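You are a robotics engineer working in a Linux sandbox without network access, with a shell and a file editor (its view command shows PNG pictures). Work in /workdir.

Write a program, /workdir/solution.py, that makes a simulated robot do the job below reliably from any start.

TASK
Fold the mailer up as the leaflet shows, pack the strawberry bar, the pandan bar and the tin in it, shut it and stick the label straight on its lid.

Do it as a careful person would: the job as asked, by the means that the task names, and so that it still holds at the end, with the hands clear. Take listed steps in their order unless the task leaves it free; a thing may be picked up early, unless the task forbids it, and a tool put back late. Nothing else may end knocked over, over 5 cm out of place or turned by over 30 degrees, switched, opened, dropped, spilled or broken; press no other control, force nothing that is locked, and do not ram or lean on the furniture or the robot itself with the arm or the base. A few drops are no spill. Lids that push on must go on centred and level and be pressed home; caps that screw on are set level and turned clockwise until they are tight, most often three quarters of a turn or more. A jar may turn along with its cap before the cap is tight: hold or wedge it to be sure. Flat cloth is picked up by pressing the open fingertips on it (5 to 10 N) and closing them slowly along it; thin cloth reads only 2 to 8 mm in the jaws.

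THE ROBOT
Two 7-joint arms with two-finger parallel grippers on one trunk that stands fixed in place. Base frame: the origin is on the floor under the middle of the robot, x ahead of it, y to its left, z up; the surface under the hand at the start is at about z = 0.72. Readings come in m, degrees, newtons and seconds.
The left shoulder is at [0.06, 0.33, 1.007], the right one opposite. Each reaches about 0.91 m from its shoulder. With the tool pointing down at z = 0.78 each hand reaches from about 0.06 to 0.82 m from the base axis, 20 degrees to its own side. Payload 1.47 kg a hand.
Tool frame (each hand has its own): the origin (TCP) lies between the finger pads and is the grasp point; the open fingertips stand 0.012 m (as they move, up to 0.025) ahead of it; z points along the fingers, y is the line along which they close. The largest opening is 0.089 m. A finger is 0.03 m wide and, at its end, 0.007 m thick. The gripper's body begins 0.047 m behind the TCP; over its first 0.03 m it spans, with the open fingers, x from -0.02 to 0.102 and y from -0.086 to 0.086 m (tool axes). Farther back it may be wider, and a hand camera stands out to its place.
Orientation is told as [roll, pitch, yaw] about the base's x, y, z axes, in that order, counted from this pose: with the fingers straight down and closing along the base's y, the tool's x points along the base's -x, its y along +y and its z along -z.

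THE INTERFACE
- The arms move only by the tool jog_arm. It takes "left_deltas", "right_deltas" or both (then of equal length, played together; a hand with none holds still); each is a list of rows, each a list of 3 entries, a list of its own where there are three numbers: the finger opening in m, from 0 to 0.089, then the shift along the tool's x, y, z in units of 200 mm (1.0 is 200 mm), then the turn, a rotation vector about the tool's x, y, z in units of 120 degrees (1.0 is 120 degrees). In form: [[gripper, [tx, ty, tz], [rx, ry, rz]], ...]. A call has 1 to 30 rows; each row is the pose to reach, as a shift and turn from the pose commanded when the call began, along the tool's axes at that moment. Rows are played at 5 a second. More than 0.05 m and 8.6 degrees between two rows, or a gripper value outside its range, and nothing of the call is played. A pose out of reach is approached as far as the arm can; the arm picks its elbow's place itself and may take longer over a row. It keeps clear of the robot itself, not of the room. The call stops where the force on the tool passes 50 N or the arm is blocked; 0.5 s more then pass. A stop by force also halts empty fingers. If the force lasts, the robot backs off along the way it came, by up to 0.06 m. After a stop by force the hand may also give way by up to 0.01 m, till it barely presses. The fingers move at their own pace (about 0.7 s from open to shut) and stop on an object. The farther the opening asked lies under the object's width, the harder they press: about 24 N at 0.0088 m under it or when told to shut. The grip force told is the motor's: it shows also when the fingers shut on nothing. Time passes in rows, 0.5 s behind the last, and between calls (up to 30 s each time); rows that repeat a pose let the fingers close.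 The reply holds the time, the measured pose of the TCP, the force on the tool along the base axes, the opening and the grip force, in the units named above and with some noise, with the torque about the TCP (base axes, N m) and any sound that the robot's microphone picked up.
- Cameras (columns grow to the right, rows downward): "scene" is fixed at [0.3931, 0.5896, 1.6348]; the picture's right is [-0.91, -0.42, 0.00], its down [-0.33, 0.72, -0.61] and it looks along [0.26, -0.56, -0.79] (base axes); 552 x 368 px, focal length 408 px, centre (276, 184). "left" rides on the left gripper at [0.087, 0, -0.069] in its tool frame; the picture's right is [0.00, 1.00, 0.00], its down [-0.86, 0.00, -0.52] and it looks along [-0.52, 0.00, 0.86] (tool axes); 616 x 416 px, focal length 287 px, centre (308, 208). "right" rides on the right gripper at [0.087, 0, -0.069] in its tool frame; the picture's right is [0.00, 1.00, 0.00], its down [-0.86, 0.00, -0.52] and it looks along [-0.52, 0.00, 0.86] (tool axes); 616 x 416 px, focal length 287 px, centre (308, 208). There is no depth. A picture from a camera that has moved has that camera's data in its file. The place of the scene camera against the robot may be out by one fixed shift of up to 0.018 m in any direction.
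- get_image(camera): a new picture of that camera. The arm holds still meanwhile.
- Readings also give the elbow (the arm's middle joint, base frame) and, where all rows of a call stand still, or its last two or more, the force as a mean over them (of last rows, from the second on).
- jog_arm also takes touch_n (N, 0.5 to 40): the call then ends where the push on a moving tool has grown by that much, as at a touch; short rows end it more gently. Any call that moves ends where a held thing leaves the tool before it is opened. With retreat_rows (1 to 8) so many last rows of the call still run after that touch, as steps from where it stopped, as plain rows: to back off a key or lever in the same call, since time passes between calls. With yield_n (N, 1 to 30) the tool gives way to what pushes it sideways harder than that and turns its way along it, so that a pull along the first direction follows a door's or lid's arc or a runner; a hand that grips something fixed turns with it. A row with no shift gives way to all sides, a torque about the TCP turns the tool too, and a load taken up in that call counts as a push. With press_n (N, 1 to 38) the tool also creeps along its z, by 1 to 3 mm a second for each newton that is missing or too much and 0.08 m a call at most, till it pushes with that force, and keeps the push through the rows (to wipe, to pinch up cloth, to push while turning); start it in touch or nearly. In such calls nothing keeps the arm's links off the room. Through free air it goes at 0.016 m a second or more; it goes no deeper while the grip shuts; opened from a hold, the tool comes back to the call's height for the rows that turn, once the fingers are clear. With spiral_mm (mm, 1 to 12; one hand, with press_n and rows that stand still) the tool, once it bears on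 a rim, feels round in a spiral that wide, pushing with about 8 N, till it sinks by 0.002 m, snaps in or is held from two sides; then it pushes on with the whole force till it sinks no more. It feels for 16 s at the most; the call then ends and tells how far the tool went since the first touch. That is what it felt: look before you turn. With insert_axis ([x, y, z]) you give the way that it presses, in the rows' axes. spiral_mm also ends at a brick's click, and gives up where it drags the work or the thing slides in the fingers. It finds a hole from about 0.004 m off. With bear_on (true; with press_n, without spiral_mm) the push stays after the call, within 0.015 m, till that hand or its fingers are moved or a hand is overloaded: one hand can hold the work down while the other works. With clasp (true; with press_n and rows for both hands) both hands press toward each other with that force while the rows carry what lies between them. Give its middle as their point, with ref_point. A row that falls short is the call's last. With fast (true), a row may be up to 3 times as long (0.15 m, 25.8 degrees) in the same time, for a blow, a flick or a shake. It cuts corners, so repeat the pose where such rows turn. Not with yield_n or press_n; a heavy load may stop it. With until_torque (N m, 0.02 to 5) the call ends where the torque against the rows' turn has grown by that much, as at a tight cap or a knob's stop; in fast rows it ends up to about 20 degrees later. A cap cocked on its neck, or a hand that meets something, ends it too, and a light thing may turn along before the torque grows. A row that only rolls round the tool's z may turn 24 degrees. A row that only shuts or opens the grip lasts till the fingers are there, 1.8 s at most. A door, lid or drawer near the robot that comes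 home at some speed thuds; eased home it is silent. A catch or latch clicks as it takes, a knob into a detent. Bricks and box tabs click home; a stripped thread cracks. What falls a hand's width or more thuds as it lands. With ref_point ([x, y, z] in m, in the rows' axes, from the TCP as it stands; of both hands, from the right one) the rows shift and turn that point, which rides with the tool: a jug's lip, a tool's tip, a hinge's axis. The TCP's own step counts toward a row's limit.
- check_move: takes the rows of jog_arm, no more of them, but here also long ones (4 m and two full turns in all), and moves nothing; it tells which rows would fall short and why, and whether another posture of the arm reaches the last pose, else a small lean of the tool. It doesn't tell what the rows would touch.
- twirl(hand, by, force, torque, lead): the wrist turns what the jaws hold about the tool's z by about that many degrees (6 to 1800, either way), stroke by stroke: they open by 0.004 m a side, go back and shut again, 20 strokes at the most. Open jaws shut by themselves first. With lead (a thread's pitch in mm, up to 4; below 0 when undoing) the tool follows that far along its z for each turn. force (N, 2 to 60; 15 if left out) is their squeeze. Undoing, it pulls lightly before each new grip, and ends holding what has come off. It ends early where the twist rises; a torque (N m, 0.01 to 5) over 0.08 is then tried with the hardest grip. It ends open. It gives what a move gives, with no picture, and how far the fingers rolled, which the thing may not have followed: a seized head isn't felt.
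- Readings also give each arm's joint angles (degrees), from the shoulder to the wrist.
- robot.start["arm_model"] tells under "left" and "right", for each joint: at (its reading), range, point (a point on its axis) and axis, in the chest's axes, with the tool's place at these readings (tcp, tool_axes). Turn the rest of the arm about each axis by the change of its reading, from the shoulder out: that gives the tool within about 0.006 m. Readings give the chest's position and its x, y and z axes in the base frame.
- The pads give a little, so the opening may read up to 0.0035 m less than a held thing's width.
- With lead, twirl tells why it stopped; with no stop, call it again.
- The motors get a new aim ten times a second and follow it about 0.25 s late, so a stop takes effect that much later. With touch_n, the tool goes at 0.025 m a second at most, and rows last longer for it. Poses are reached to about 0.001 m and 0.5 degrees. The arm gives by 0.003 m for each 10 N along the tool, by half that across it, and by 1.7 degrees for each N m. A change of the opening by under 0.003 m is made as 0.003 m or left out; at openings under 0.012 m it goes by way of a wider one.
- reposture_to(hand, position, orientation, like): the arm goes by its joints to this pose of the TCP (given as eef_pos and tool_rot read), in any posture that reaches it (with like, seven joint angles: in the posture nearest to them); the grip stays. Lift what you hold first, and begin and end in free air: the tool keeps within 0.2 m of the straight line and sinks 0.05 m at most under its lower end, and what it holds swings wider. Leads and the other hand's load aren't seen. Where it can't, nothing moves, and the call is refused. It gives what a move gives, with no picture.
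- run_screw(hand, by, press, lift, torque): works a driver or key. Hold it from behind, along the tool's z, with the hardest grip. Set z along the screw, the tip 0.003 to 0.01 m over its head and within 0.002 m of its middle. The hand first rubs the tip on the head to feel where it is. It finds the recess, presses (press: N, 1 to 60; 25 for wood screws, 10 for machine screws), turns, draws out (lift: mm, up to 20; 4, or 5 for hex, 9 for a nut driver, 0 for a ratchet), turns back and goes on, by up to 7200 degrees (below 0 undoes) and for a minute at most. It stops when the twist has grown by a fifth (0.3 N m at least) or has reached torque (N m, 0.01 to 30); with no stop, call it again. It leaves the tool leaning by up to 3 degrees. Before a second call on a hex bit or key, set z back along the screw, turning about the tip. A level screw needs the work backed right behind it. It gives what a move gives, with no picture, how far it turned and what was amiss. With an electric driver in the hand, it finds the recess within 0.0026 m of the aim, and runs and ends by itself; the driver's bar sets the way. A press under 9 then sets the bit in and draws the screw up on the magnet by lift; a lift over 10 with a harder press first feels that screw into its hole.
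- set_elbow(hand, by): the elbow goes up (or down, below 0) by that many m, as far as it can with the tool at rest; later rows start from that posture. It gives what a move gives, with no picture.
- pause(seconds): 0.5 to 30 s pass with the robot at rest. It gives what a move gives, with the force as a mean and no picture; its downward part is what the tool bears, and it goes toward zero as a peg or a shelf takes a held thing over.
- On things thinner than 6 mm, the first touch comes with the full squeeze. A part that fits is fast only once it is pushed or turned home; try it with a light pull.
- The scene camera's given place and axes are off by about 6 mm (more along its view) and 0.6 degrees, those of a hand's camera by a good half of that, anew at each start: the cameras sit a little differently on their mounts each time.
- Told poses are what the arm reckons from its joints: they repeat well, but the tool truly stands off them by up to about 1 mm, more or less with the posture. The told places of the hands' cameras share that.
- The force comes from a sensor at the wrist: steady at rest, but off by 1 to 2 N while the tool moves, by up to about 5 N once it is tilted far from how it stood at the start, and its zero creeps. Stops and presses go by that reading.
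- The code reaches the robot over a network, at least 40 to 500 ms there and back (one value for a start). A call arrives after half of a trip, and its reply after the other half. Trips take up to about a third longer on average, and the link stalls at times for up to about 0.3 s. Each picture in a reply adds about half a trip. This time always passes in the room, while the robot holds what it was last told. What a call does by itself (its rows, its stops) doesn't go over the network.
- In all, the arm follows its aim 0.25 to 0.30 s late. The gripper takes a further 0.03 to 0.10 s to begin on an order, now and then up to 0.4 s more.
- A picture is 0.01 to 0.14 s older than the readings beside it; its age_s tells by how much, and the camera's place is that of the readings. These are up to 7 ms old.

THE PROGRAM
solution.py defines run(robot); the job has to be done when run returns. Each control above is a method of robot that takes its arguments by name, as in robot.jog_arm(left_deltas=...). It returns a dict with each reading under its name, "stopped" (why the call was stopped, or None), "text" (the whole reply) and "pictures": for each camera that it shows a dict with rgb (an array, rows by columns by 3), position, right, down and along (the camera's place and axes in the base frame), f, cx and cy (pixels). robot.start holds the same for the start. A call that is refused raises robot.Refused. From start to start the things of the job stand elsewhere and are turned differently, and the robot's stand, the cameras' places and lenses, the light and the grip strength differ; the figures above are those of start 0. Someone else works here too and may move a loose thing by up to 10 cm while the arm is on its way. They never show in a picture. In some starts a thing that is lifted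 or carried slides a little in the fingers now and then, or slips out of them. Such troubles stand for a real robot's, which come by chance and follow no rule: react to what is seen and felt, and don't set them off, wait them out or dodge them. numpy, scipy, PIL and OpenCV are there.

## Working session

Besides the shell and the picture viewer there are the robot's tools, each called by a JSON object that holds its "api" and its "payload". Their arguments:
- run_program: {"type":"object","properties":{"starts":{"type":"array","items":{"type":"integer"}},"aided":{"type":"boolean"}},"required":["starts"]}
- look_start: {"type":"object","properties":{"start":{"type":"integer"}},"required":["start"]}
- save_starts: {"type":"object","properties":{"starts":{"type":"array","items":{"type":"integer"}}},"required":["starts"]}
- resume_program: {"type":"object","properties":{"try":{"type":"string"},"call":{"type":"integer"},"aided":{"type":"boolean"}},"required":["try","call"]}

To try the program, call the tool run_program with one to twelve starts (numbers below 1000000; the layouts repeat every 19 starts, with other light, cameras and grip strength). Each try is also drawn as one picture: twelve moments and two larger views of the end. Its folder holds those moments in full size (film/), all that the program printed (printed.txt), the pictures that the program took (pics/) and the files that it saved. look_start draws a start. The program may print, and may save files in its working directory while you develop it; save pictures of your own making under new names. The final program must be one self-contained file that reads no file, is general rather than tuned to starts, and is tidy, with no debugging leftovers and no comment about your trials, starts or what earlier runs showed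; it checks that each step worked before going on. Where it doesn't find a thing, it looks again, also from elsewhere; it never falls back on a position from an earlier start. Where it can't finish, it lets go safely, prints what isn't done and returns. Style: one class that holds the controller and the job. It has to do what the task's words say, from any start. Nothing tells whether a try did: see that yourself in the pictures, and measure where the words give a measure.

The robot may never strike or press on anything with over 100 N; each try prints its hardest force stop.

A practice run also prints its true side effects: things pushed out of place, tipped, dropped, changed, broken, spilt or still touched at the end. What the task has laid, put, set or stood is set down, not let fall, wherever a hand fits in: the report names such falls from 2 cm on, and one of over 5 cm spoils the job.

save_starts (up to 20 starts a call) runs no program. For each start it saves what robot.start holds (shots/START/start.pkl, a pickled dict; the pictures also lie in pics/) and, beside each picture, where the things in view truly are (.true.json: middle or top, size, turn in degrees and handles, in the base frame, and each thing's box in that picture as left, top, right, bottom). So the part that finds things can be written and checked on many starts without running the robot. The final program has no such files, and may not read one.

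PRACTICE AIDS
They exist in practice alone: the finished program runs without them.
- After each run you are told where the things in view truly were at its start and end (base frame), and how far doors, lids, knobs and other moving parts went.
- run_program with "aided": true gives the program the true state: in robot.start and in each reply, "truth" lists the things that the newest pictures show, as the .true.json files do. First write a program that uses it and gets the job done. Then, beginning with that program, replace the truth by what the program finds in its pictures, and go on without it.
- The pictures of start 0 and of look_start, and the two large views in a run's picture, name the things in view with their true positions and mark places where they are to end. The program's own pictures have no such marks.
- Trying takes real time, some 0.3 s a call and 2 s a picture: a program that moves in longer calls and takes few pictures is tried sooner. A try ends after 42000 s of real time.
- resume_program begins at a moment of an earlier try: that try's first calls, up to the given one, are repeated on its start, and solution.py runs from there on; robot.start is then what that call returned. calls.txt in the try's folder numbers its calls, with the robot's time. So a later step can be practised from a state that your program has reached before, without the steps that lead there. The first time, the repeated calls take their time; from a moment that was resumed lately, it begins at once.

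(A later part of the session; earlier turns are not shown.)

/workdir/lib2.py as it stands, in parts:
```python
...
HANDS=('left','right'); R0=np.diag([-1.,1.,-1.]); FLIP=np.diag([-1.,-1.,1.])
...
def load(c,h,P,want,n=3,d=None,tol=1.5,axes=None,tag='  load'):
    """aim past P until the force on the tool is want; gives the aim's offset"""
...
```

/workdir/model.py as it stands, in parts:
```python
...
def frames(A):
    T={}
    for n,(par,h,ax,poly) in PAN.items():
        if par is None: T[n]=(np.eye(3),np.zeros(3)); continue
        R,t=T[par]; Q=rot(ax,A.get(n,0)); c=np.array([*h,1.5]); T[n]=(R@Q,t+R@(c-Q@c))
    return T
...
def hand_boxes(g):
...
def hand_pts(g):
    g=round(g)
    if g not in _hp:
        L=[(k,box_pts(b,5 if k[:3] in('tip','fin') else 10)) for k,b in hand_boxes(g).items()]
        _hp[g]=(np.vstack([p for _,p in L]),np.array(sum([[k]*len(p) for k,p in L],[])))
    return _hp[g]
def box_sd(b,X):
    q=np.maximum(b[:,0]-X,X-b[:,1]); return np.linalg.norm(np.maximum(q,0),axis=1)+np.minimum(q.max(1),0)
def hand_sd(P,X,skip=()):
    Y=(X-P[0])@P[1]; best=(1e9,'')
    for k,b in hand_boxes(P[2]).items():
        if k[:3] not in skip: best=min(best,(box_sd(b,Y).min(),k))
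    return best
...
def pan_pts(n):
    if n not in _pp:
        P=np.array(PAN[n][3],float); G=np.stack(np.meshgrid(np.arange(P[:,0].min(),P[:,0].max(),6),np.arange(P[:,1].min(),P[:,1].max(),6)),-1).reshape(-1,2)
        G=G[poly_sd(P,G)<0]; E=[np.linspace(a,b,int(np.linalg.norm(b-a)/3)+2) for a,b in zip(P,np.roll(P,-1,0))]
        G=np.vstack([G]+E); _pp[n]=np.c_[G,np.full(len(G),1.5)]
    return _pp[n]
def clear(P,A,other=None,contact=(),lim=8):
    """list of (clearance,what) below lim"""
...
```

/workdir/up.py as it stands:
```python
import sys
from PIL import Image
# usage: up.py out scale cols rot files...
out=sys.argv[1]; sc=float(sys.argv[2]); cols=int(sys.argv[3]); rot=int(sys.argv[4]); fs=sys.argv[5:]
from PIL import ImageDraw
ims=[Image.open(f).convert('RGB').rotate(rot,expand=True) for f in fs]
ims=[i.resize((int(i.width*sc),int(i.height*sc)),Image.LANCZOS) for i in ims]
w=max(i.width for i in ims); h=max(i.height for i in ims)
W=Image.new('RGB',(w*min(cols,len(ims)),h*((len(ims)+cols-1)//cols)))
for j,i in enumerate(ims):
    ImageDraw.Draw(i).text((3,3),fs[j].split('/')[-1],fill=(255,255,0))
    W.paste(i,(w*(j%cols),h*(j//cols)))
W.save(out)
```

{"api": "run_program", "payload": {"starts": [8], "aided": true}}

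```text
start 8: the program ran to its end; ended at 132 s after 75 calls; force stops 0; side effects: none; picture: runs/028_start8/film.png
truly, at the start (base frame, m): mailer middle [0.415, 0.062, 0.721], turned -90.0 degrees; strawberry bar middle [0.591, -0.286, 0.735], turned 170.0 degrees; mailer inside top [0.419, 0.062, 0.723], turned -90.0 degrees; pandan bar middle [0.58, -0.359, 0.735], turned 173.0 degrees; tin middle [0.479, -0.305, 0.738], turned 172.0 degrees; label middle [0.549, 0.342, 0.795], turned -88.0 degrees; mailer left back ear middle [0.508, 0.177, 0.721], turned to 0.0 degrees (shut 90.0, open 0.0); mailer left lid wing middle [0.601, 0.171, 0.721], turned to 0.0 degrees (shut 90.0, open 0.0); mailer back wall middle [0.509, 0.061, 0.721], turned to -0.0 degrees (shut 90.0, open 0.0); mailer left outer wall middle [0.415, 0.193, 0.721], turned to -0.0 degrees (shut 90.0, open 0.0); mailer left wall top middle [0.416, 0.234, 0.721], turned to 0.0 degrees (shut 90.0, open 0.0); mailer lid middle [0.601, 0.061, 0.721], turned to -0.0 degrees (shut 90.0, open 0.0); label feeder middle [0.586, 0.343, 0.757], turned -88.0 degrees; mailer left inner wall middle [0.416, 0.274, 0.721], turned to 0.0 degrees (shut 90.0, open 0.0); mailer left front ear middle [0.323, 0.178, 0.721], turned to -0.0 degrees (shut 90.0, open 0.0); mailer tuck flap middle [0.69, 0.06, 0.721], turned to -0.0 degrees (shut 90.0, open 0.0)
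truly, at the end (base frame, m): mailer middle [0.503, 0.076, 0.721], turned -81.0 degrees; mailer inside top [0.507, 0.076, 0.723], turned -81.0 degrees; label middle [0.549, 0.342, 0.795], turned -88.0 degrees; mailer front wall middle [0.422, 0.063, 0.749], turned to 46.7 degrees (shut 90.0, open 0.0); mailer right front ear middle [0.441, -0.051, 0.748], turned to 0.1 degrees (shut 90.0, open 0.0); mailer left lid wing middle [0.564, 0.197, 0.847], turned to 7.1 degrees (shut 90.0, open 0.0); mailer tuck flap middle [0.591, 0.09, 0.936], turned to 0.0 degrees (shut 90.0, open 0.0); mailer left front ear middle [0.405, 0.176, 0.748], turned to 0.2 degrees (shut 90.0, open 0.0); mailer lid middle [0.585, 0.089, 0.848], turned to 14.2 degrees (shut 90.0, open 0.0); mailer right outer wall middle [0.524, -0.054, 0.722], turned to 0.0 degrees (shut 90.0, open 0.0); mailer left back ear middle [0.552, 0.2, 0.756], turned to -1.2 degrees (shut 90.0, open 0.0); mailer right lid wing middle [0.603, -0.02, 0.847], turned to 0.0 degrees (shut 90.0, open 0.0); mailer left outer wall middle [0.482, 0.205, 0.722], turned to 0.1 degrees (shut 90.0, open 0.0); mailer left wall top middle [0.476, 0.245, 0.722], turned to -0.0 degrees (shut 90.0, open 0.0); mailer back wall middle [0.57, 0.086, 0.757], turned to 72.2 degrees (shut 90.0, open 0.0); mailer right wall top middle [0.531, -0.094, 0.722], turned to -0.3 degrees (shut 90.0, open 0.0)
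truly, parts that move: mailer left back ear turns from 90 (shut) to 0 (open) degrees: 0 at the start, -1.2 to 0 on the way, -1.2 at the end; mailer left lid wing turns from 90 (shut) to 0 (open) degrees: 0 at the start, 0 to 19.7 on the way, 7.1 at the end; mailer back wall turns from 90 (shut) to 0 (open) degrees: -0 at the start, -0 to 85.2 on the way, 72.2 at the end; mailer left outer wall turns from 90 (shut) to 0 (open) degrees: -0 at the start, -0 to 0.2 on the way, 0.1 at the end; mailer left wall top turns from 90 (shut) to 0 (open) degrees: 0 at the start, 0 to 0 on the way, -0 at the end; mailer lid turns from 90 (shut) to 0 (open) degrees: -0 at the start, -0 to 19.2 on the way, 14.2 at the end; mailer left inner wall turns from 90 (shut) to 0 (open) degrees: 0 at the start, 0 to 0 on the way, -0 at the end; mailer left front ear turns from 90 (shut) to 0 (open) degrees: -0 at the start, -0 to 0.2 on the way, 0.2 at the end
.6 0.6 1.7 d 0.9 0.5 0.6 g 88.9/0 | Llidwing=20 lid=19 Rbackear=-5 | 0 0 2 -90.0 
165: F 1.7 0.8 2.3 d 0.1 1.1 0.3 g 88.9/1 | Llidwing=20 Rbackear=-8 | 0 0 2 -90.0 
rest: F 0.1 -0.1 -0.1 d 0.2 0.1 -0.7 g 88.9/0 | Lbackear=-1 Llidwing=7 lid=14 Rbackear=-1 | 0 0 1 -90.0 
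== front @38 t=68
repose right [ 53   0   1 136  -3  43 152] margin 1
repose left [  27  -17   -3  145   18   47 -167] margin 1
table 0.3: F -0.2 -0.2 0.4 d 0.0 0.0 0.0 g 88.9/0 | back=76 Lbackear=-1 Llidwing=7 lid=14 | 0 0 1 -90.0 
hold2: F 2.0 -1.6 26.3 d 8.3 -3.1 14.1 g 0.0/22 | back=75 Lbackear=-1 Llidwing=7 lid=14 | 1 -1 1 -90.0 
  load3: F -6.7 2.5 2.2 d -4.2 2.6 0.4 g 88.9/1 | back=75 Lbackear=-1 Llidwing=7 lid=14 | 1 -1 1 -90.0 
edge -1.1 pre [ 4.3 -0.7  1.5] d [ 5.3 -2.9 -0.7]
roll: F -5.2 1.2 -1.3 d -3.6 0.2 -1.2 g 88.9/1 | back=75 front=6 Lbackear=-1 Llidwing=7 lid=14 | 1 -1 1 -90.0 
yaw: F -6.0 0.1 -0.6 d -4.4 -0.2 -1.3 g 88.9/1 | back=75 front=6 Lbackear=-1 Llidwing=7 lid=14 | 1 -1 1 -90.0 
30: F -3.9 1.1 -1.7 d -1.7 -0.4 -1.0 g 88.9/0 | back=75 front=30 Lbackear=-1 Llidwing=7 lid=14 | 1 -1 1 -90.0 
62: F -1.4 -0.2 -3.1 d 0.0 -0.1 -0.2 g 29.9/2 | back=75 front=61 Lbackear=-1 Llidwing=7 lid=14 | 2 0 1 -90.0 
100: F -2.5 0.9 -0.1 d -0.6 0.7 1.0 g 25.5/1 | back=75 front=96 Lbackear=-1 Llidwing=7 lid=14 | 2 0 1 -90.0 
rest: F 0.3 0.0 -0.5 d 0.5 -0.4 0.1 g 25.3/0 | back=75 front=47 Lbackear=-1 Llidwing=7 lid=14 | 2 0 1 -90.0 
!! left hand out of reach, approached as far as the arm can: row 9 (row 9: joint 2, 7 at its end (1 is at the shoulder); short by 0.005 m and 2.0 degrees)
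!! left hand out of reach, approached as far as the arm can: row 2 (row 2: joint 2, 7 at its end (1 is at the shoulder); short by 0.006 m and 1.0 degrees)
!! left hand out of reach, approached as far as the arm can: row 2 (row 2: joint 2, 7 at its end (1 is at the shoulder); short by 0.005 m and 1.0 degrees)
hold2: F 0.0 0.2 -0.2 d 0.0 0.0 0.0 g 0.0/22 | front=47 Lbackear=-1 Llidwing=7 lid=14 | 0 0 1 -90.0 
130: F 0.4 -0.1 -0.3 d 0.8 0.3 -0.3 g 25.3/0 | front=47 Lbackear=-1 Llidwing=7 | 79 12 3 -82.0 2
145: F 0.2 0.0 -0.4 d 0.4 0.1 -0.0 g 25.3/0 | front=47 Lbackear=-1 Llidwing=7 | 88 14 1 -81.0 
155: F 0.4 0.0 -0.4 d 0.3 -0.1 -0.1 g 25.3/0 | front=47 Lbackear=-1 Llidwing=7 | 88 14 1 -81.0 
162: F 0.2 0.1 -0.6 d 0.1 -0.1 0.7 g 25.3/0 | front=47 Lbackear=-1 Llidwing=7 | 88 14 1 -81.0 
rest: F 0.4 0.1 -0.5 d 0.6 -0.6 0.5 g 25.3/0 | back=72 front=47 Lbackear=-1 Llidwing=7 lid=14 | 88 14 1 -81.0 
== next @75 t=132
```

```bash
cd /workdir; head -24 runs/028_start8/printed.txt | cut -c1-170; python3 - <<'E'
exec(open('lib2.py').read())
s=pickle.load(open('shots/8/start.pkl','rb'))
for h in HANDS:
    m=s['arm_model'][h]; print(h,m['range']); print(np.round(m['point'],3).tolist(),np.round(m['axis'],2).tolist(),m['at'],m['tcp'])
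L=pickle.load(open('runs/028_start8/log.pkl','rb'))
for i in range(36,66,3): print(i,L[i]['left_joint angles'],L[i]['right_joint angles'])
E
python3 up.py v/a.png 1.2 2 0 $(ls runs/028_start8/pics/*scene.png | tail -3)
```

```text
== back @0 t=0
repose left [ 17  25   0  97   2  60 -61] margin 42
repose right [ 73  23   4 115 119 -50  31] margin 45
table 0.6: F -0.2 0.0 0.3 d 0.0 0.0 0.0 g 88.9/0 |  | 0 0 1 -90.0 
hold1: F 2.3 1.7 27.5 d 3.5 3.8 14.2 g 0.0/18 |  | 0 0 1 -90.0 
  load1: F 6.8 2.9 1.3 d 4.3 3.4 2.8 g 88.9/1 |  | 0 0 1 -90.0 
edge -1.6 pre [-4.1 -3.9 -2.6] d [-5.5 -5.  -3.5]
roll: F 5.9 2.8 -0.2 d 3.8 2.2 1.6 g 88.9/0 | back=2 lid=1 | -1 0 2 -90.0 
yaw: F 4.9 3.5 0.8 d 4.0 3.2 2.0 g 88.9/0 | back=1 lid=2 | -1 0 2 -90.0 
22: F 4.4 2.4 -0.3 d 2.4 1.9 0.6 g 88.9/0 | back=13 Llidwing=11 lid=10 | -1 0 2 -90.0 
90: F 1.0 0.9 -0.3 d -0.4 -0.0 0.1 g 88.9/1 | back=85 Llidwing=3 lid=8 | -1 0 2 -90.0 
35: F -0.3 0.5 -0.1 d -0.4 0.2 0.2 g 88.9/0 | back=33 Llidwing=1 | -1 0 1 -90.0 
== back2 @19 t=36
repose left [  8  18   2  98  25  67 110] margin 15
repose right [ 27 -10  -2 141  15  44 105] margin 36
hold2: F 2.2 1.7 27.2 d 8.1 4.6 15.0 g 0.0/22 | back=33 Llidwing=1 | 0 0 2 -90.0 
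40: F 0.3 0.5 -0.4 d -0.7 -0.2 -0.3 g 88.9/0 | back=39 Llidwing=1 | 0 0 2 -90.0 
94: F 0.8 -0.3 0.1 d -0.8 0.2 -0.7 g 88.9/0 | Llidwing=6 lid=5 | 0 0 2 -90.0 
125: F 1.0 0.0 0.1 d -0.2 0.2 -0.1 g 88.9/0 | Llidwing=7 lid=5 | 0 0 2 -90.0 
145: F 1.7 0.6 0.7 d 0.2 0.0 0.7 g 88.9/0 | Llidwing=13 lid=10 Rbackear=-1 | 0 0 2 -90.0 
155: F 2.6 0.6 1.7 d 0.9 0.5 0.6 g 88.9/0 | Llidwing=20 lid=19 Rbackear=-5 | 0 0 2 -90.0 
165: F 1.7 0.8 2.3 d 0.1 1.1 0.3 g 88.9/1 | Llidwing=20 Rbackear=-8 | 0 0 2 -90.0 
rest: F 0.1 -0.1 -0.1 d 0.2 0.1 -0.7 g 88.9/0 | Lbackear=-1 Llidwing=7 lid=14 Rbackear=-1 | 0 0 1 -90.0 
== front @38 t=68
left [[-175.0, 175.0], [-116.0, 118.0], [-175.0, 175.0], [-3.0, 181.0], [-175.0, 175.0], [-95.0, 178.0], [-175.0, 175.0]]
[[0.06, 0.33, 0.0], [0.06, 0.33, 0.0], [0.073, 0.327, 0.293], [0.122, 0.309, 0.29], [0.443, 0.188, 0.214], [0.443, 0.188, 0.214], [0.514, 0.161, 0.117]] [[0.0, 0.0, -1.0], [0.2, 0.98, 0.0], [-0.04, 0.01, -1.0], [0.35, 0.94, -0.01], [-0.84, 0.32, 0.43], [0.35, 0.94, -0.0], [0.0, 0.0, 1.0]] [11.58, 2.58, 8.98, 112.82, -0.35, 64.64, -159.23] [0.5136, 0.161, -0.0332]
right [[-175.0, 175.0], [-116.0, 118.0], [-175.0, 175.0], [-3.0, 181.0], [-175.0, 175.0], [-95.0, 178.0], [-175.0, 175.0]]
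[[0.06, -0.33, 0.0], [0.06, -0.33, 0.0], [0.038, -0.477, 0.253], [0.081, -0.452, 0.27], [0.363, -0.244, 0.294], [0.363, -0.244, 0.294], [0.42, -0.194, 0.197]] [[0.0, 0.0, 1.0], [-0.99, 0.15, 0.0], [-0.08, -0.5, 0.86], [-0.57, 0.73, 0.37], [0.74, 0.65, -0.14], [-0.66, 0.75, -0.0], [0.0, -0.0, -1.0]] [81.48, -30.43, -47.71, 120.12, -22.28, 82.05, -138.7] [0.4202, -0.1943, 0.0476]
36 [3.2, 14.6, -2.4, 106.3, 21.2, 79.7, 86.9] [26.1, -10.1, -1.0, 141.3, 15.4, 44.6, 104.5]
39 [28.9, -16.9, -4.0, 145.2, 17.0, 46.6, -166.2] [49.6, 0.1, 4.4, 135.7, -3.1, 43.0, 152.3]
42 [10.6, 15.5, 20.2, 142.4, 26.3, 17.1, -175.0] [54.1, 19.2, -0.7, 138.3, -5.1, 21.4, 154.3]
45 [-2.4, 18.9, 31.8, 143.9, 16.2, 12.1, -168.4] [54.2, 19.2, -0.7, 138.4, -5.2, 21.3, 154.4]
48 [-2.4, 18.9, 31.9, 143.9, 16.2, 12.2, -168.4] [53.2, 19.8, -0.6, 137.3, -4.7, 21.9, 152.8]
51 [-2.4, 18.9, 31.9, 143.9, 16.2, 12.2, -168.4] [52.8, 19.9, -0.3, 137.3, -4.4, 21.8, 152.2]
54 [-2.4, 18.9, 31.9, 143.9, 16.2, 12.1, -168.3] [46.6, 11.4, 4.3, 148.5, -4.6, 3.4, 137.9]
57 [-2.4, 18.9, 31.8, 143.9, 16.1, 12.2, -168.4] [142.4, 31.6, -71.8, 154.2, 6.7, 1.3, 159.1]
60 [113.0, -115.9, -66.5, 139.5, -84.6, 112.7, -175.3] [142.5, 31.6, -71.9, 154.2, 6.6, 1.4, 159.0]
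63 [111.3, -116.3, -68.8, 141.3, -86.0, 112.2, -175.4] [142.5, 31.5, -71.9, 154.2, 6.6, 1.4, 159.0]
```

View /workdir/v/a.png

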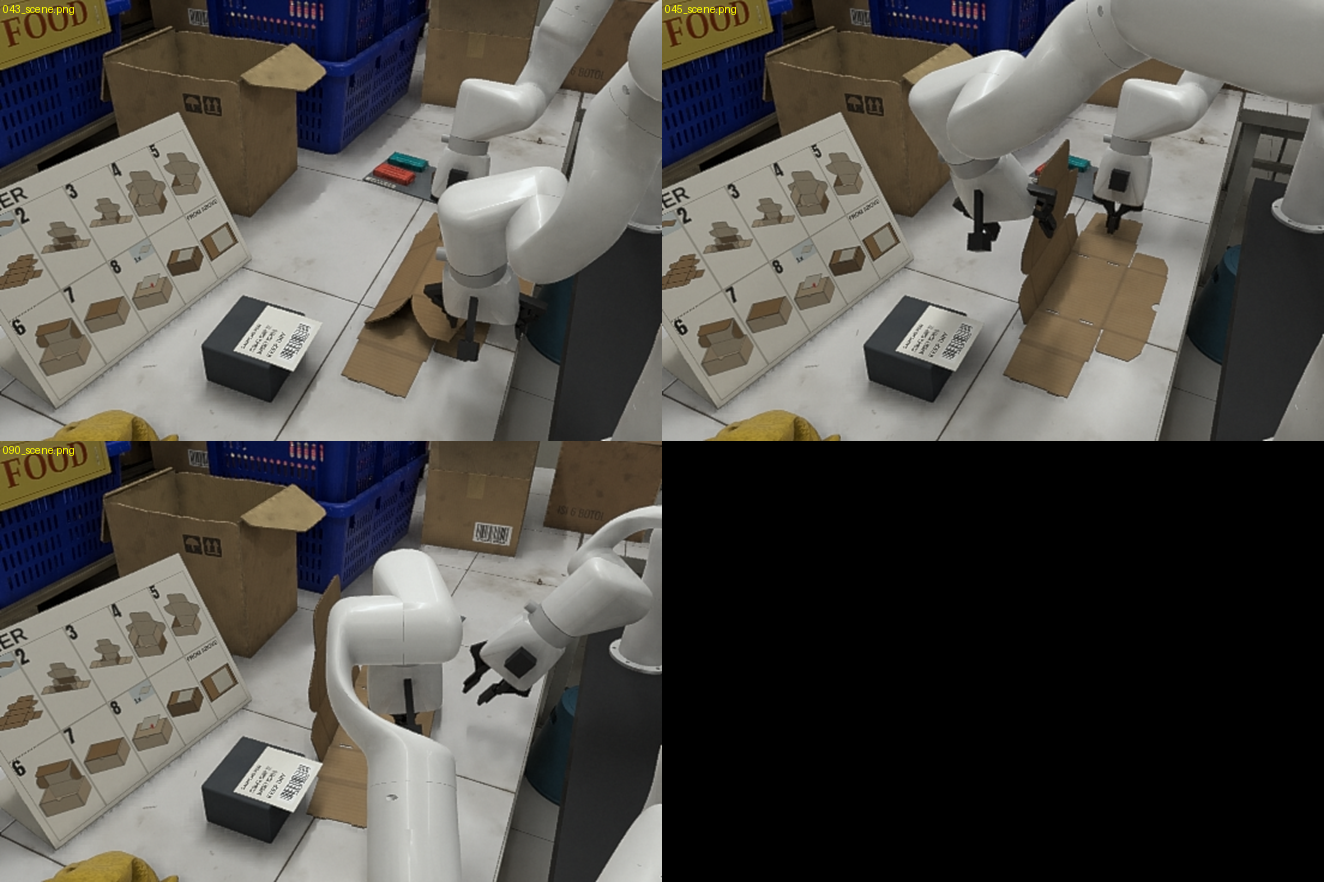

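```bash
cd /workdir; cat > core.py <<'E'
import cv2
import numpy as np
from scipy.spatial.transform import Rotation

HANDS = ('left', 'right')
X, Y, Z = np.eye(3)
DOWN = np.diag([-1., 1., -1.])
HALF_TURN = np.diag([-1., -1., 1.])
JOINT_STIFFNESS = np.array([380., 450., 1500., 2500., 1500., 330., 1e4])
OPEN = 89.
CLEAR = 270.


def sin(deg):
    return np.sin(np.radians(deg))


def cos(deg):
    return np.cos(np.radians(deg))


def compass(deg):
    return np.array([cos(deg), sin(deg), 0.])


def turn(axis, deg):
    return cv2.Rodrigues(np.radians(deg) * np.asarray(axis, float))[0]


def tool(camera, lean_x=0., lean_y=0.):
    """Fingers down, the camera toward a compass angle, the wrist leaning toward +x and +y."""
    return turn(Y, lean_x) @ turn(X, -lean_y) @ turn(Z, camera - 180) @ DOWN


def finger_reach(opening):
    """How far the fingertips stand ahead of the TCP."""
    return np.sqrt(55. ** 2 - (opening / 2 - 9) ** 2) - 29.9


def pose(point, axes, opening=0., offset=(0, 0, 0)):
    """The pose (TCP, axes, opening) that puts a point, offset from between the fingertips, at point."""
    return np.asarray(point, float) - axes @ (offset + finger_reach(opening) * Z), axes, opening


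def shifted(p, by):
    return p[0] + by, p[1], p[2]


def up(p, by):
    return shifted(p, by * Z)


def opened(p, opening):
    return p[0], p[1], opening


def flipped(p):
    return p[0], p[1] @ HALF_TURN, p[2]


class Setback(Exception):
    pass


class Job:
    def __init__(self, robot):
        self.robot = robot
        self.reply = robot.start
        self.aim = {h: self.measured(h) for h in HANDS}
        self.chain = {h: self.read_chain(h) for h in HANDS}
        self.table = 720.
        self.held = {}
        self.set_frame((0, 0, 0))

    # ---- frames and readings

    def set_frame(self, place, side=1):
        """Work in the frame at (x, y, yaw) on the table; side -1 mirrors it and swaps the hands."""
        self.origin = np.array([place[0], place[1], self.table])
        self.mirror = np.diag([1., side, 1.])
        self.axes = turn(Z, place[2]) @ self.mirror
        self.side = side
        self.near, self.far = HANDS[::side]

    def to_base(self, p):
        return self.origin + self.axes @ p[0], self.axes @ p[1] @ self.mirror, p[2]

    def to_frame(self, p):
        return self.axes.T @ (p[0] - self.origin), self.axes.T @ p[1] @ self.mirror, p[2]

    def measured(self, hand):
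        axes = Rotation.from_euler('xyz', self.reply[hand + '_tool_rot'], degrees=True).as_matrix() @ DOWN
        return 1000 * np.array(self.reply[hand + '_eef_pos']), axes, self.opening(hand)

    def opening(self, hand):
        return float(np.clip(1000 * self.reply[hand + '_grip_width'], 0, OPEN))

    def aimed(self, hand):
        return self.to_frame(self.aim[hand])

    def actual(self, hand):
        return self.to_frame(self.measured(hand))

    def force(self, hand):
        return self.axes.T @ self.reply[hand + '_contact_force']

    # ---- arm model

    def read_chain(self, hand):
        model, chest = self.robot.start['arm_model'][hand], np.array(self.robot.start['chest position'])
        axis = np.array(model['axis'])
        axis /= np.linalg.norm(axis, axis=1)[:, None]
        cross = np.array([np.cross(np.eye(3), a) for a in axis])
        return dict(at=np.radians(model['at']), limit=np.radians(model['range']), axis=axis, cross=cross,
                    cross2=cross @ cross, point=model['point'] + chest, tcp=model['tcp'] + chest,
                    axes=Rotation.from_matrix(np.array(model['tool_axes']).T).as_matrix())

    def forward(self, hand, q):
        """TCP (m), tool axes, and each joint's point and axis at the joint angles q."""
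        c = self.chain[hand]
        d = (q - c['at'])[:, None, None]
        turns = np.eye(3) + np.sin(d) * c['cross'] + (1 - np.cos(d)) * c['cross2']
        rot, shift, points, axes = np.eye(3), np.zeros(3), np.empty((7, 3)), np.empty((7, 3))
        for i in range(7):
            points[i], axes[i] = rot @ c['point'][i] + shift, rot @ c['axis'][i]
            rot = rot @ turns[i]
            shift = points[i] - rot @ c['point'][i]
        return rot @ c['tcp'] + shift, rot @ c['axes'], points, axes

    def inverse(self, hand, target, q, rest=None):
        """Joint angles near q that reach a base-frame pose, or None."""
        low, high = self.chain[hand]['limit'].T
        for _ in range(40):
            tcp, rot, points, axes = self.forward(hand, q)
            error = np.r_[target[0] / 1000 - tcp, 0.3 * Rotation.from_matrix(target[1] @ rot.T).as_rotvec()]
            jac = np.vstack([np.cross(axes, tcp - points).T, 0.3 * axes.T])
            inv = jac.T @ np.linalg.inv(jac @ jac.T + 1e-4 * np.eye(6))
            step = inv @ error
            if rest is not None:
                pull = 0.3 * (rest - q) * [0, 0, 1, 0, 0.3, 0, 0]
                step += pull - inv @ (jac @ pull)
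            size = np.abs(step).max()
            q = np.clip(q + step * min(1, 0.3 / (size + 1e-9)), low + 0.02, high - 0.02)
            if size < 3e-3:
                break
        return q if np.linalg.norm(error) < 0.003 else None

    def posture(self, hand, path):
        """The most comfortable way to follow a path: its ease (degrees to spare) and first joint angles."""
        c = self.chain[hand]
        targets = [self.to_base(p) for p in path]
        away = targets[0][0] / 1000 - c['point'][0]
        heading = np.degrees(np.arctan2(away[1], away[0])) * c['axis'][0][2]
        best = -99., None
        for wrist in ((0, 60), (80, 60), (-80, 60)):
            for spin in (-115, 0, 115):
                rest = np.radians([heading, 10, 0, 115, *wrist, spin])
                angles = [self.inverse(hand, targets[0], rest, rest)]
                while angles[-1] is not None and len(angles) < len(targets):
                    angles.append(self.inverse(hand, targets[len(angles)], angles[-1]))
                if angles[-1] is None:
                    continue
                q, limit = np.degrees(angles), np.degrees(c['limit'])
                ease = min(40, (q - limit[:, 0]).min(), (limit[:, 1] - q).min(), 2 * (168 - q[:, 3].max()),
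                           q[:, 3].min() - 25)
                ease -= 0.05 * np.abs(q[:, [2, 4]]).max(0).sum()
                if ease > best[0]:
                    best = ease, q[0]
            if best[0] > 30:
                break
        return best

    def compliance(self, hand):
        """How many mm the tool gives for each newton on it."""
        tcp, _, points, axes = self.forward(hand, np.radians(self.reply[hand + '_joint angles']))
        jac = self.axes.T @ np.cross(axes, tcp - points).T
        return 1000 * (jac / JOINT_STIFFNESS) @ jac.T + 0.05 * np.eye(3)

    # ---- moves

    def call(self, name, **arguments):
        self.reply = getattr(self.robot, name)(**arguments)
        return self.reply

    def rows(self, paths, step, angle):
        """Cut the hands' paths (of equal length) into rows of at most step mm and angle degrees."""
        last = {h: self.aim[h] for h in paths}
        rows = {h: [] for h in paths}
        for stage in zip(*paths.values()):
            goal = {h: self.to_base(p) for h, p in zip(paths, stage)}
            spin = {h: Rotation.from_matrix(last[h][1].T @ goal[h][1]).as_rotvec(degrees=True) for h in paths}
            count = max(max(np.linalg.norm(goal[h][0] - last[h][0]) / step, np.linalg.norm(spin[h]) / angle)
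                        for h in paths)
            count = max(1, int(np.ceil(count - 1e-3)))
            for h in paths:
                for part in np.arange(1, count + 1) / count:
                    rows[h].append((last[h][0] + part * (goal[h][0] - last[h][0]),
                                    last[h][1] @ turn(spin[h], part), goal[h][2]))
            last = goal
        return rows

    def deltas(self, hand, rows):
        place, axes, _ = self.aim[hand]
        return [[float(g) / 1000, (axes.T @ (p - place) / 200).tolist(),
                 (Rotation.from_matrix(axes.T @ r).as_rotvec(degrees=True) / 120).tolist()] for p, r, g in rows]

    def move(self, hand, *path, other=None, step=35, angle=7.5, settle=0, **options):
        """Follow the path (and the other hand its own); False where the robot stopped or fell short."""
        paths = {hand: path}
        if other:
            paths[HANDS[hand == 'left']] = other
        rows = {h: r + r[-1:] * settle for h, r in self.rows(paths, step, angle).items()}
        total = len(rows[hand])
        size = int(np.ceil(total / np.ceil(total / 22)))
        for first in range(0, total, size):
            part = {h: r[first:first + size] for h, r in rows.items()}
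            reply = self.call('jog_arm', **{h + '_deltas': self.deltas(h, r) for h, r in part.items()}, **options)
            self.aim.update({h: r[-1] for h, r in part.items()})
            short = 'out of reach' in reply['text'] or 'would meet' in reply['text']
            if reply['stopped'] or short:
                for h in HANDS if reply['stopped'] else part:
                    self.aim[h] = opened(self.measured(h), self.aim[h][2])
                return False
        return True

    def rise(self, hand, height=CLEAR):
        here = self.aimed(hand)
        if here[0][2] < height - 5:
            self.move(hand, up(here, height - here[0][2]), step=45)

    def approach(self, hand, path, height=CLEAR):
        """Bring a free hand high over the path's first pose, in a posture that can follow all of it."""
        over = up(path[0], max(0, height - path[0][0][2]))
        ease, angles = self.posture(hand, [over, *path])
        if angles is None:
            raise Setback(f'the {hand} arm cannot reach its work')
        self.rise(hand, height)
        place, axes, _ = self.to_base(over)
        self.call('reposture_to', hand=hand, position=(place / 1000).tolist(), like=angles.tolist(),
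                  orientation=Rotation.from_matrix(axes @ DOWN).as_euler('xyz', degrees=True).tolist())
        self.aim[hand] = place, axes, self.aim[hand][2]
        return ease

    def touch(self, hand, goal, force=3, step=3):
        """Move toward goal until something is felt; the pose there, or None."""
        return None if self.move(hand, goal, step=step, touch_n=force) else self.aimed(hand)

    def bear(self, hand, at, force, tries=3, within=1.5, along=np.eye(3)):
        """Aim past a pose until the force on the tool is the wanted one (along some directions)."""
        give = self.compliance(hand)
        offset = -give @ force
        for _ in range(tries):
            self.move(hand, shifted(at, offset), step=4, settle=1)
            error = along @ (force - self.force(hand))
            if np.linalg.norm(error) < within:
                break
            offset = offset - give @ error

    def hold_down(self, hand, at, force=28):
        """Pin the card to the table with closed fingertips."""
        self.held[hand] = self.touch(hand, up(at, -8), step=4)
        if self.held[hand] is None:
            raise Setback('no card under the holding hand')
        self.bear(hand, self.held[hand], force * Z, within=3)

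    def let_up(self, hand, by=30):
        at = self.held.pop(hand)
        self.move(hand, at, step=5)
        self.move(hand, up(at, by))
E
cat > m2.py <<'E'
exec(open('/workdir/model.py').read())
_p=pose
exec(open('/workdir/core.py').read())
class FakeRobot:
    def __init__(s,i): s.start=pickle.load(open(f'/workdir/shots/{i}/start.pkl','rb'))
J=Job(FakeRobot(8))
def pushed(P,A,n,lo,hi,step=2):
    """least angle of panel n, from lo on, that is free of the hand"""
    for a in np.arange(lo,hi,step):
        R,t=frames({**A,n:a})[n]; d,k=hand_sd(P,pan_pts(n)@R.T+t)
        if d>=1.5: return a
    return hi
def contact(P,A,n):
    R,t=frames(A)[n]; Q=pan_pts(n); Yy=((Q@R.T+t)-P[0])@P[1]
    D=np.array([box_sd(b,Yy) for b in hand_boxes(P[2]).values()]); k,i=np.unravel_index(D.argmin(),D.shape)
    return list(hand_boxes(0))[k],Q[i,:2].round().astype(int).tolist()
def lowest(P):
    H,n=hand_pts(P[2]); return (H@P[1].T+P[0])[:,2].min()
E
cat > t1.py <<'E'
exec(open('m2.py').read())
def ear(sx,ang,rho,z,cam,lx,ly):
    return pose([sx*(56.4+z*.2-rho*sin(ang)),89.8+rho*cos(ang),z],tool(cam,lx,ly),0)
BE=[(-32,50,11,200,8,38),(-15,45,11,200,8,38),(5,44,11,200,6,38),(25,44,13,200,4,34),(45,44,15,200,0,28),(65,44,18,200,-3,22),(85,44,20,200,-5,18),(105,44,20,195,-8,14),(120,44,19,190,-10,12),(133,44,18,190,-12,10)]
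FE=[(-32,50,9,200,-6,12),(-15,45,9,200,-6,12),(5,44,9,200,-5,12),(25,44,11,200,-3,12),(45,44,14,200,0,12),(65,44,17,195,0,12),(85,44,20,190,2,12),(105,44,20,185,4,10),(120,44,19,180,6,8),(133,44,18,180,6,8)]
H=pose([0,-45,6],tool(-90,0,-20),0)
for sx,T,n,w in((1,BE,'Lbe','back'),(-1,FE,'Lfe','front')):
  path=[ear(sx,*t) for t in T]
  for phi in (76,86):
    A=dict(back=78,front=78,lid=14,Lw=7,Lfe=80*(sx>0)); A[w]=phi; a=0; print(n,phi)
    for P,t in zip(path,T):
        a=pushed(P,A,n,a,180); B={**A,n:a}
        print(t[0],a,contact(P,B,n),round(lowest(P)),clear(P,B,H,(n,),6))
  for x in (350,420,500):
    for y in (-30,30,90):
        J.set_frame((x,y,0)); e,q=J.posture('left',[up(path[0],250)]+path[::3]); print((x,y),round(e),None if q is None else q[[3,4,5,6]].round(),end='; ')
    print()
E
python3 t1.py
```

```text
Lbe 76
-32 0 ('fin+', [76, 142]) 2 [(6, 'lnk-/Lbe')]
-15 10 ('fin+', [76, 142]) 2 [(-2, 'body/Lw'), (1, 'lnk-/Lbe')]
5 28 ('tip-', [70, 132]) 3 [(1, 'lnk-/Lbe'), (3, 'body/Lw')]
25 46 ('lnk-', [111, 142]) 6 [(-1, 'body/Lw'), (0, 'lnk-/Lbe')]
45 68 ('lnk-', [108, 142]) 10 [(-13, 'body/Lw'), (0, 'lnk-/Lbe')]
65 86 ('lnk-', [108, 142]) 14 [(1, 'box/Lw'), (1, 'lnk-/Lbe')]
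85 102 ('lnk-', [108, 142]) 18 [(-2, 'box/Lw'), (0, 'lnk-/Lbe'), (5, 'fin+/Lfe')]
105 126 ('lnk-', [112, 132]) 17 [(1, 'lnk-/Lbe'), (3, 'lnk+/Lfe'), (6, 'box/Lw')]
120 140 ('lnk-', [115, 140]) 15 [(1, 'lnk-/Lbe'), (5, 'lnk+/Lfe')]
133 152 ('tip-', [76, 126]) 14 [(3, 'lnk-/Lbe'), (5, 'palm/Lfe')]
Lbe 86
-32 0 ('fin+', [73, 142]) 2 []
-15 8 ('fin+', [76, 142]) 2 []
5 26 ('tip-', [70, 132]) 3 [(0, 'body/Lw')]
25 44 ('tip-', [76, 132]) 6 [(-8, 'body/Lw'), (5, 'lnk-/Lbe')]
45 66 ('lnk-', [116, 137]) 10 [(-19, 'body/Lw'), (1, 'lnk-/Lbe')]
65 88 ('lnk-', [115, 140]) 14 [(-21, 'body/Lw'), (1, 'lnk-/Lbe')]
85 106 ('lnk-', [116, 137]) 18 [(-13, 'body/Lw'), (1, 'lnk-/Lbe'), (1, 'palm/lid'), (5, 'fin+/Lfe')]
105 134 ('lnk-', [118, 126]) 17 [(-13, 'box/Lw'), (-3, 'body/lid'), (-2, 'body/tuck'), (0, 'lnk-/Lbe'), (3, 'lnk+/Lfe')]
120 150 ('lnk-', [118, 134]) 15 [(-14, 'box/Lw'), (-2, 'box/lid'), (-1, 'flange/tuck'), (0, 'lnk-/Lbe'), (5, 'lnk+/Lfe')]
133 160 ('tip-', [76, 126]) 14 [(-14, 'box/Lw'), (-12, 'box/lid'), (0, 'flange/tuck'), (1, 'lnk-/Lbe'), (5, 'palm/Lfe')]
(350, -30) -3 [127. -56.  79. -90.]; (350, 30) -5 [ 129.   41.   73. -171.]; (350, 90) -99 None; 
(420, -30) -3 [ 115.   42.   69. -166.]; (420, 30) -4 [ 115.   40.   74. -171.]; (420, 90) -99 None; 
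(500, -30) -2 [  96.   38.   72. -162.]; (500, 30) -3 [  96.   37.   76. -167.]; (500, 90) -3 [  95.   35.   81. -171.]; 
Lfe 76
-32 56 ('knu-', [-128, 112]) 7 [(1, 'knu-/Lfe'), (6, 'knu-/front')]
-15 68 ('knu-', [-123, 124]) 7 [(1, 'knu-/Lfe'), (2, 'knu-/front')]
5 84 ('knu-', [-128, 103]) 7 [(0, 'knu-/Lfe')]
25 96 ('knu-', [-126, 120]) 9 [(1, 'knu-/Lfe')]
45 96 ('knu-', [-120, 130]) 12 [(3, 'knu-/Lfe')]
65 96 ('lnk-', [-111, 132]) 15 [(0, 'lnk-/Lfe')]
85 114 ('lnk-', [-111, 138]) 18 [(1, 'lnk-/Lfe')]
105 132 ('lnk-', [-111, 142]) 18 [(1, 'lnk-/Lfe')]
120 142 ('lnk-', [-111, 142]) 16 [(0, 'lnk-/Lfe')]
133 154 ('tip-', [-75, 132]) 15 [(3, 'lnk-/Lfe')]
Lfe 86
-32 24 ('knu-', [-128, 103]) 7 [(0, 'knu-/Lfe')]
-15 56 ('knu-', [-128, 114]) 7 [(0, 'knu-/Lfe'), (6, 'knu-/front')]
5 70 ('knu-', [-126, 120]) 7 [(1, 'knu-/Lfe'), (1, 'knu-/front')]
25 98 ('knu-', [-128, 106]) 9 [(0, 'knu-/Lfe')]
45 98 ('knu-', [-126, 120]) 12 [(2, 'knu-/Lfe')]
65 100 ('lnk-', [-117, 120]) 15 [(1, 'lnk-/Lfe')]
85 122 ('lnk-', [-117, 126]) 18 [(0, 'lnk-/Lfe')]
105 140 ('lnk-', [-118, 134]) 18 [(0, 'lnk-/Lfe')]
120 154 ('lnk-', [-115, 140]) 16 [(1, 'lnk-/Lfe')]
133 162 ('lnk-', [-114, 142]) 15 [(1, 'lnk-/Lfe')]
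(350, -30) -2 [ 152.   20.   65. -131.]; (350, 30) -1 [ 133. -162.  -62.   34.]; (350, 90) -99 None; 
(420, -30) 11 [ 145.   17.   59. -136.]; (420, 30) -6 [ 149.   -7.   61. -124.]; (420, 90) -15 [ 151.   -7.   66. -134.]; 
(500, -30) 16 [ 134.   13.   55. -139.]; (500, 30) 2 [ 138.   16.   58. -150.]; (500, 90) -99 None; 
```

```bash
cd /workdir; sed -i 's/2 \* (168 - q\[:, 3\].max())/1.5 * (178 - q[:, 3].max())/' core.py; cat > t1.py <<'E'
exec(open('m2.py').read())
def ear(sx,ang,rho,z,cam,lx,ly):
    return pose([sx*(56.4+z*.2-rho*sin(ang)),89.8+rho*cos(ang),z],tool(cam,lx,ly),0)
BE=[(-32,52,14,0,6,43),(-15,46,14,0,6,43),(5,45,14,0,5,43),(25,45,15,0,3,43),(45,45,17,3,0,43),(65,45,19,6,-2,43),(85,44,22,10,-4,43),(105,44,22,14,-5,43),(120,44,21,17,-5,43),(133,44,20,20,-5,43)]
FE=[(-32,52,11,0,-6,28),(-15,46,11,0,-6,28),(5,45,11,0,-5,28),(25,45,13,4,-3,28),(45,45,16,10,-2,30),(65,45,19,18,0,32),(85,44,22,26,0,34),(105,44,22,32,0,36),(120,44,21,36,0,38),(133,44,20,38,0,40)]
H=pose([0,-45,6],tool(-90,0,-20),0)
for sx,T,n,w in((1,BE,'Lbe','back'),(-1,FE,'Lfe','front')):
  path=[ear(sx,*t) for t in T]
  for phi in (74,86):
    A=dict(back=78,front=78,lid=10,Lw=7,Lbe=70*(sx<0)); A[w]=phi; a=0; print(n,phi)
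    for P,t in zip(path,T):
        a=pushed(P,A,n,a,180); B={**A,n:a}
        print(t[0],a,contact(P,B,n),round(lowest(P)),[c for c in clear(P,B,H,(n,),7) if not c[1].endswith(n)])
  for x in (350,420,500):
    for y in (-30,30,90):
        J.set_frame((x,y,0)); e,q=J.posture('left',[up(path[0],250)]+path[::3]); print((x,y),round(e),None if q is None else q[[3,4,5,6]].round(),end='; ')
    print()
E
python3 t1.py
```

```text
Lbe 74
-32 0 ('lnk+', [114, 142]) 8 []
-15 18 ('lnk+', [114, 142]) 8 []
5 30 ('fin+', [85, 142]) 8 []
25 46 ('tip+', [67, 142]) 10 []
45 62 ('tip+', [64, 142]) 12 [(6, 'body/Lw')]
65 78 ('tip+', [64, 142]) 14 []
85 94 ('tip+', [67, 142]) 17 []
105 116 ('tip+', [70, 120]) 16 []
120 136 ('tip+', [70, 120]) 15 []
133 150 ('tip+', [70, 126]) 13 [(5, 'body/Lw')]
Lbe 86
-32 0 ('lnk+', [114, 142]) 8 []
-15 6 ('lnk+', [114, 142]) 8 []
5 24 ('tip+', [70, 138]) 8 []
25 42 ('fin+', [85, 142]) 10 []
45 62 ('tip+', [73, 142]) 12 [(2, 'palm/Lw')]
65 78 ('tip+', [76, 142]) 14 [(-6, 'body/Lw')]
85 96 ('tip+', [79, 142]) 17 [(-8, 'body/Lw')]
105 118 ('tip+', [76, 120]) 16 [(-10, 'body/Lw')]
120 144 ('tip+', [76, 120]) 15 [(-15, 'body/Lw'), (4, 'palm/lid')]
133 158 ('fin+', [88, 120]) 13 [(-20, 'body/Lw'), (-3, 'palm/lid')]
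(350, -30) 26 [132.  47.  66. -11.]; (350, 30) 22 [132.  44.  72. -16.]; (350, 90) 21 [130.  41.  79. -22.]; 
(420, -30) 35 [117.  48.  69. -11.]; (420, 30) 35 [117.  45.  74. -16.]; (420, 90) 34 [116.  42.  79. -21.]; 
(500, -30) 35 [99. 45. 72. -9.]; (500, 30) 36 [ 99.  44.  76. -13.]; (500, 90) 36 [ 97.  42.  81. -17.]; 
Lfe 74
-32 4 ('lnk+', [-120, 130]) 6 []
-15 26 ('lnk+', [-111, 132]) 6 []
5 42 ('lnk+', [-108, 142]) 7 []
25 50 ('lnk+', [-105, 142]) 10 []
45 60 ('lnk+', [-108, 142]) 12 []
65 76 ('lnk+', [-111, 138]) 13 []
85 104 ('tip+', [-75, 126]) 15 []
105 126 ('tip+', [-75, 132]) 14 []
120 140 ('tip-', [-75, 126]) 12 []
133 154 ('tip-', [-75, 126]) 11 [(7, 'lnk-/front')]
Lfe 86
-32 0 ('lnk+', [-108, 142]) 6 []
-15 8 ('lnk+', [-117, 132]) 6 []
5 28 ('lnk+', [-116, 137]) 7 []
25 48 ('lnk+', [-114, 142]) 10 []
45 60 ('tip+', [-70, 142]) 12 []
65 74 ('tip+', [-75, 132]) 13 []
85 106 ('tip+', [-81, 120]) 15 []
105 128 ('tip+', [-81, 126]) 14 []
120 144 ('tip-', [-81, 126]) 12 []
133 180 ('lnk-', [-100, 90]) 11 [(-1, 'lnk-/front')]
(350, -30) 10 [161.  37.  63.  12.]; (350, 30) 2 [162.  38.  77.  -3.]; (350, 90) -5 [160.  36.  88. -19.]; 
(420, -30) 19 [152.  36.  56.   5.]; (420, 30) 14 [154.  36.  66.  -7.]; (420, 90) 12 [153.  36.  74. -18.]; 
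(500, -30) 31 [141.  30.  51.   3.]; (500, 30) 28 [142.  35.  59.  -9.]; (500, 90) 26 [142.  30.  63. -14.]; 
```

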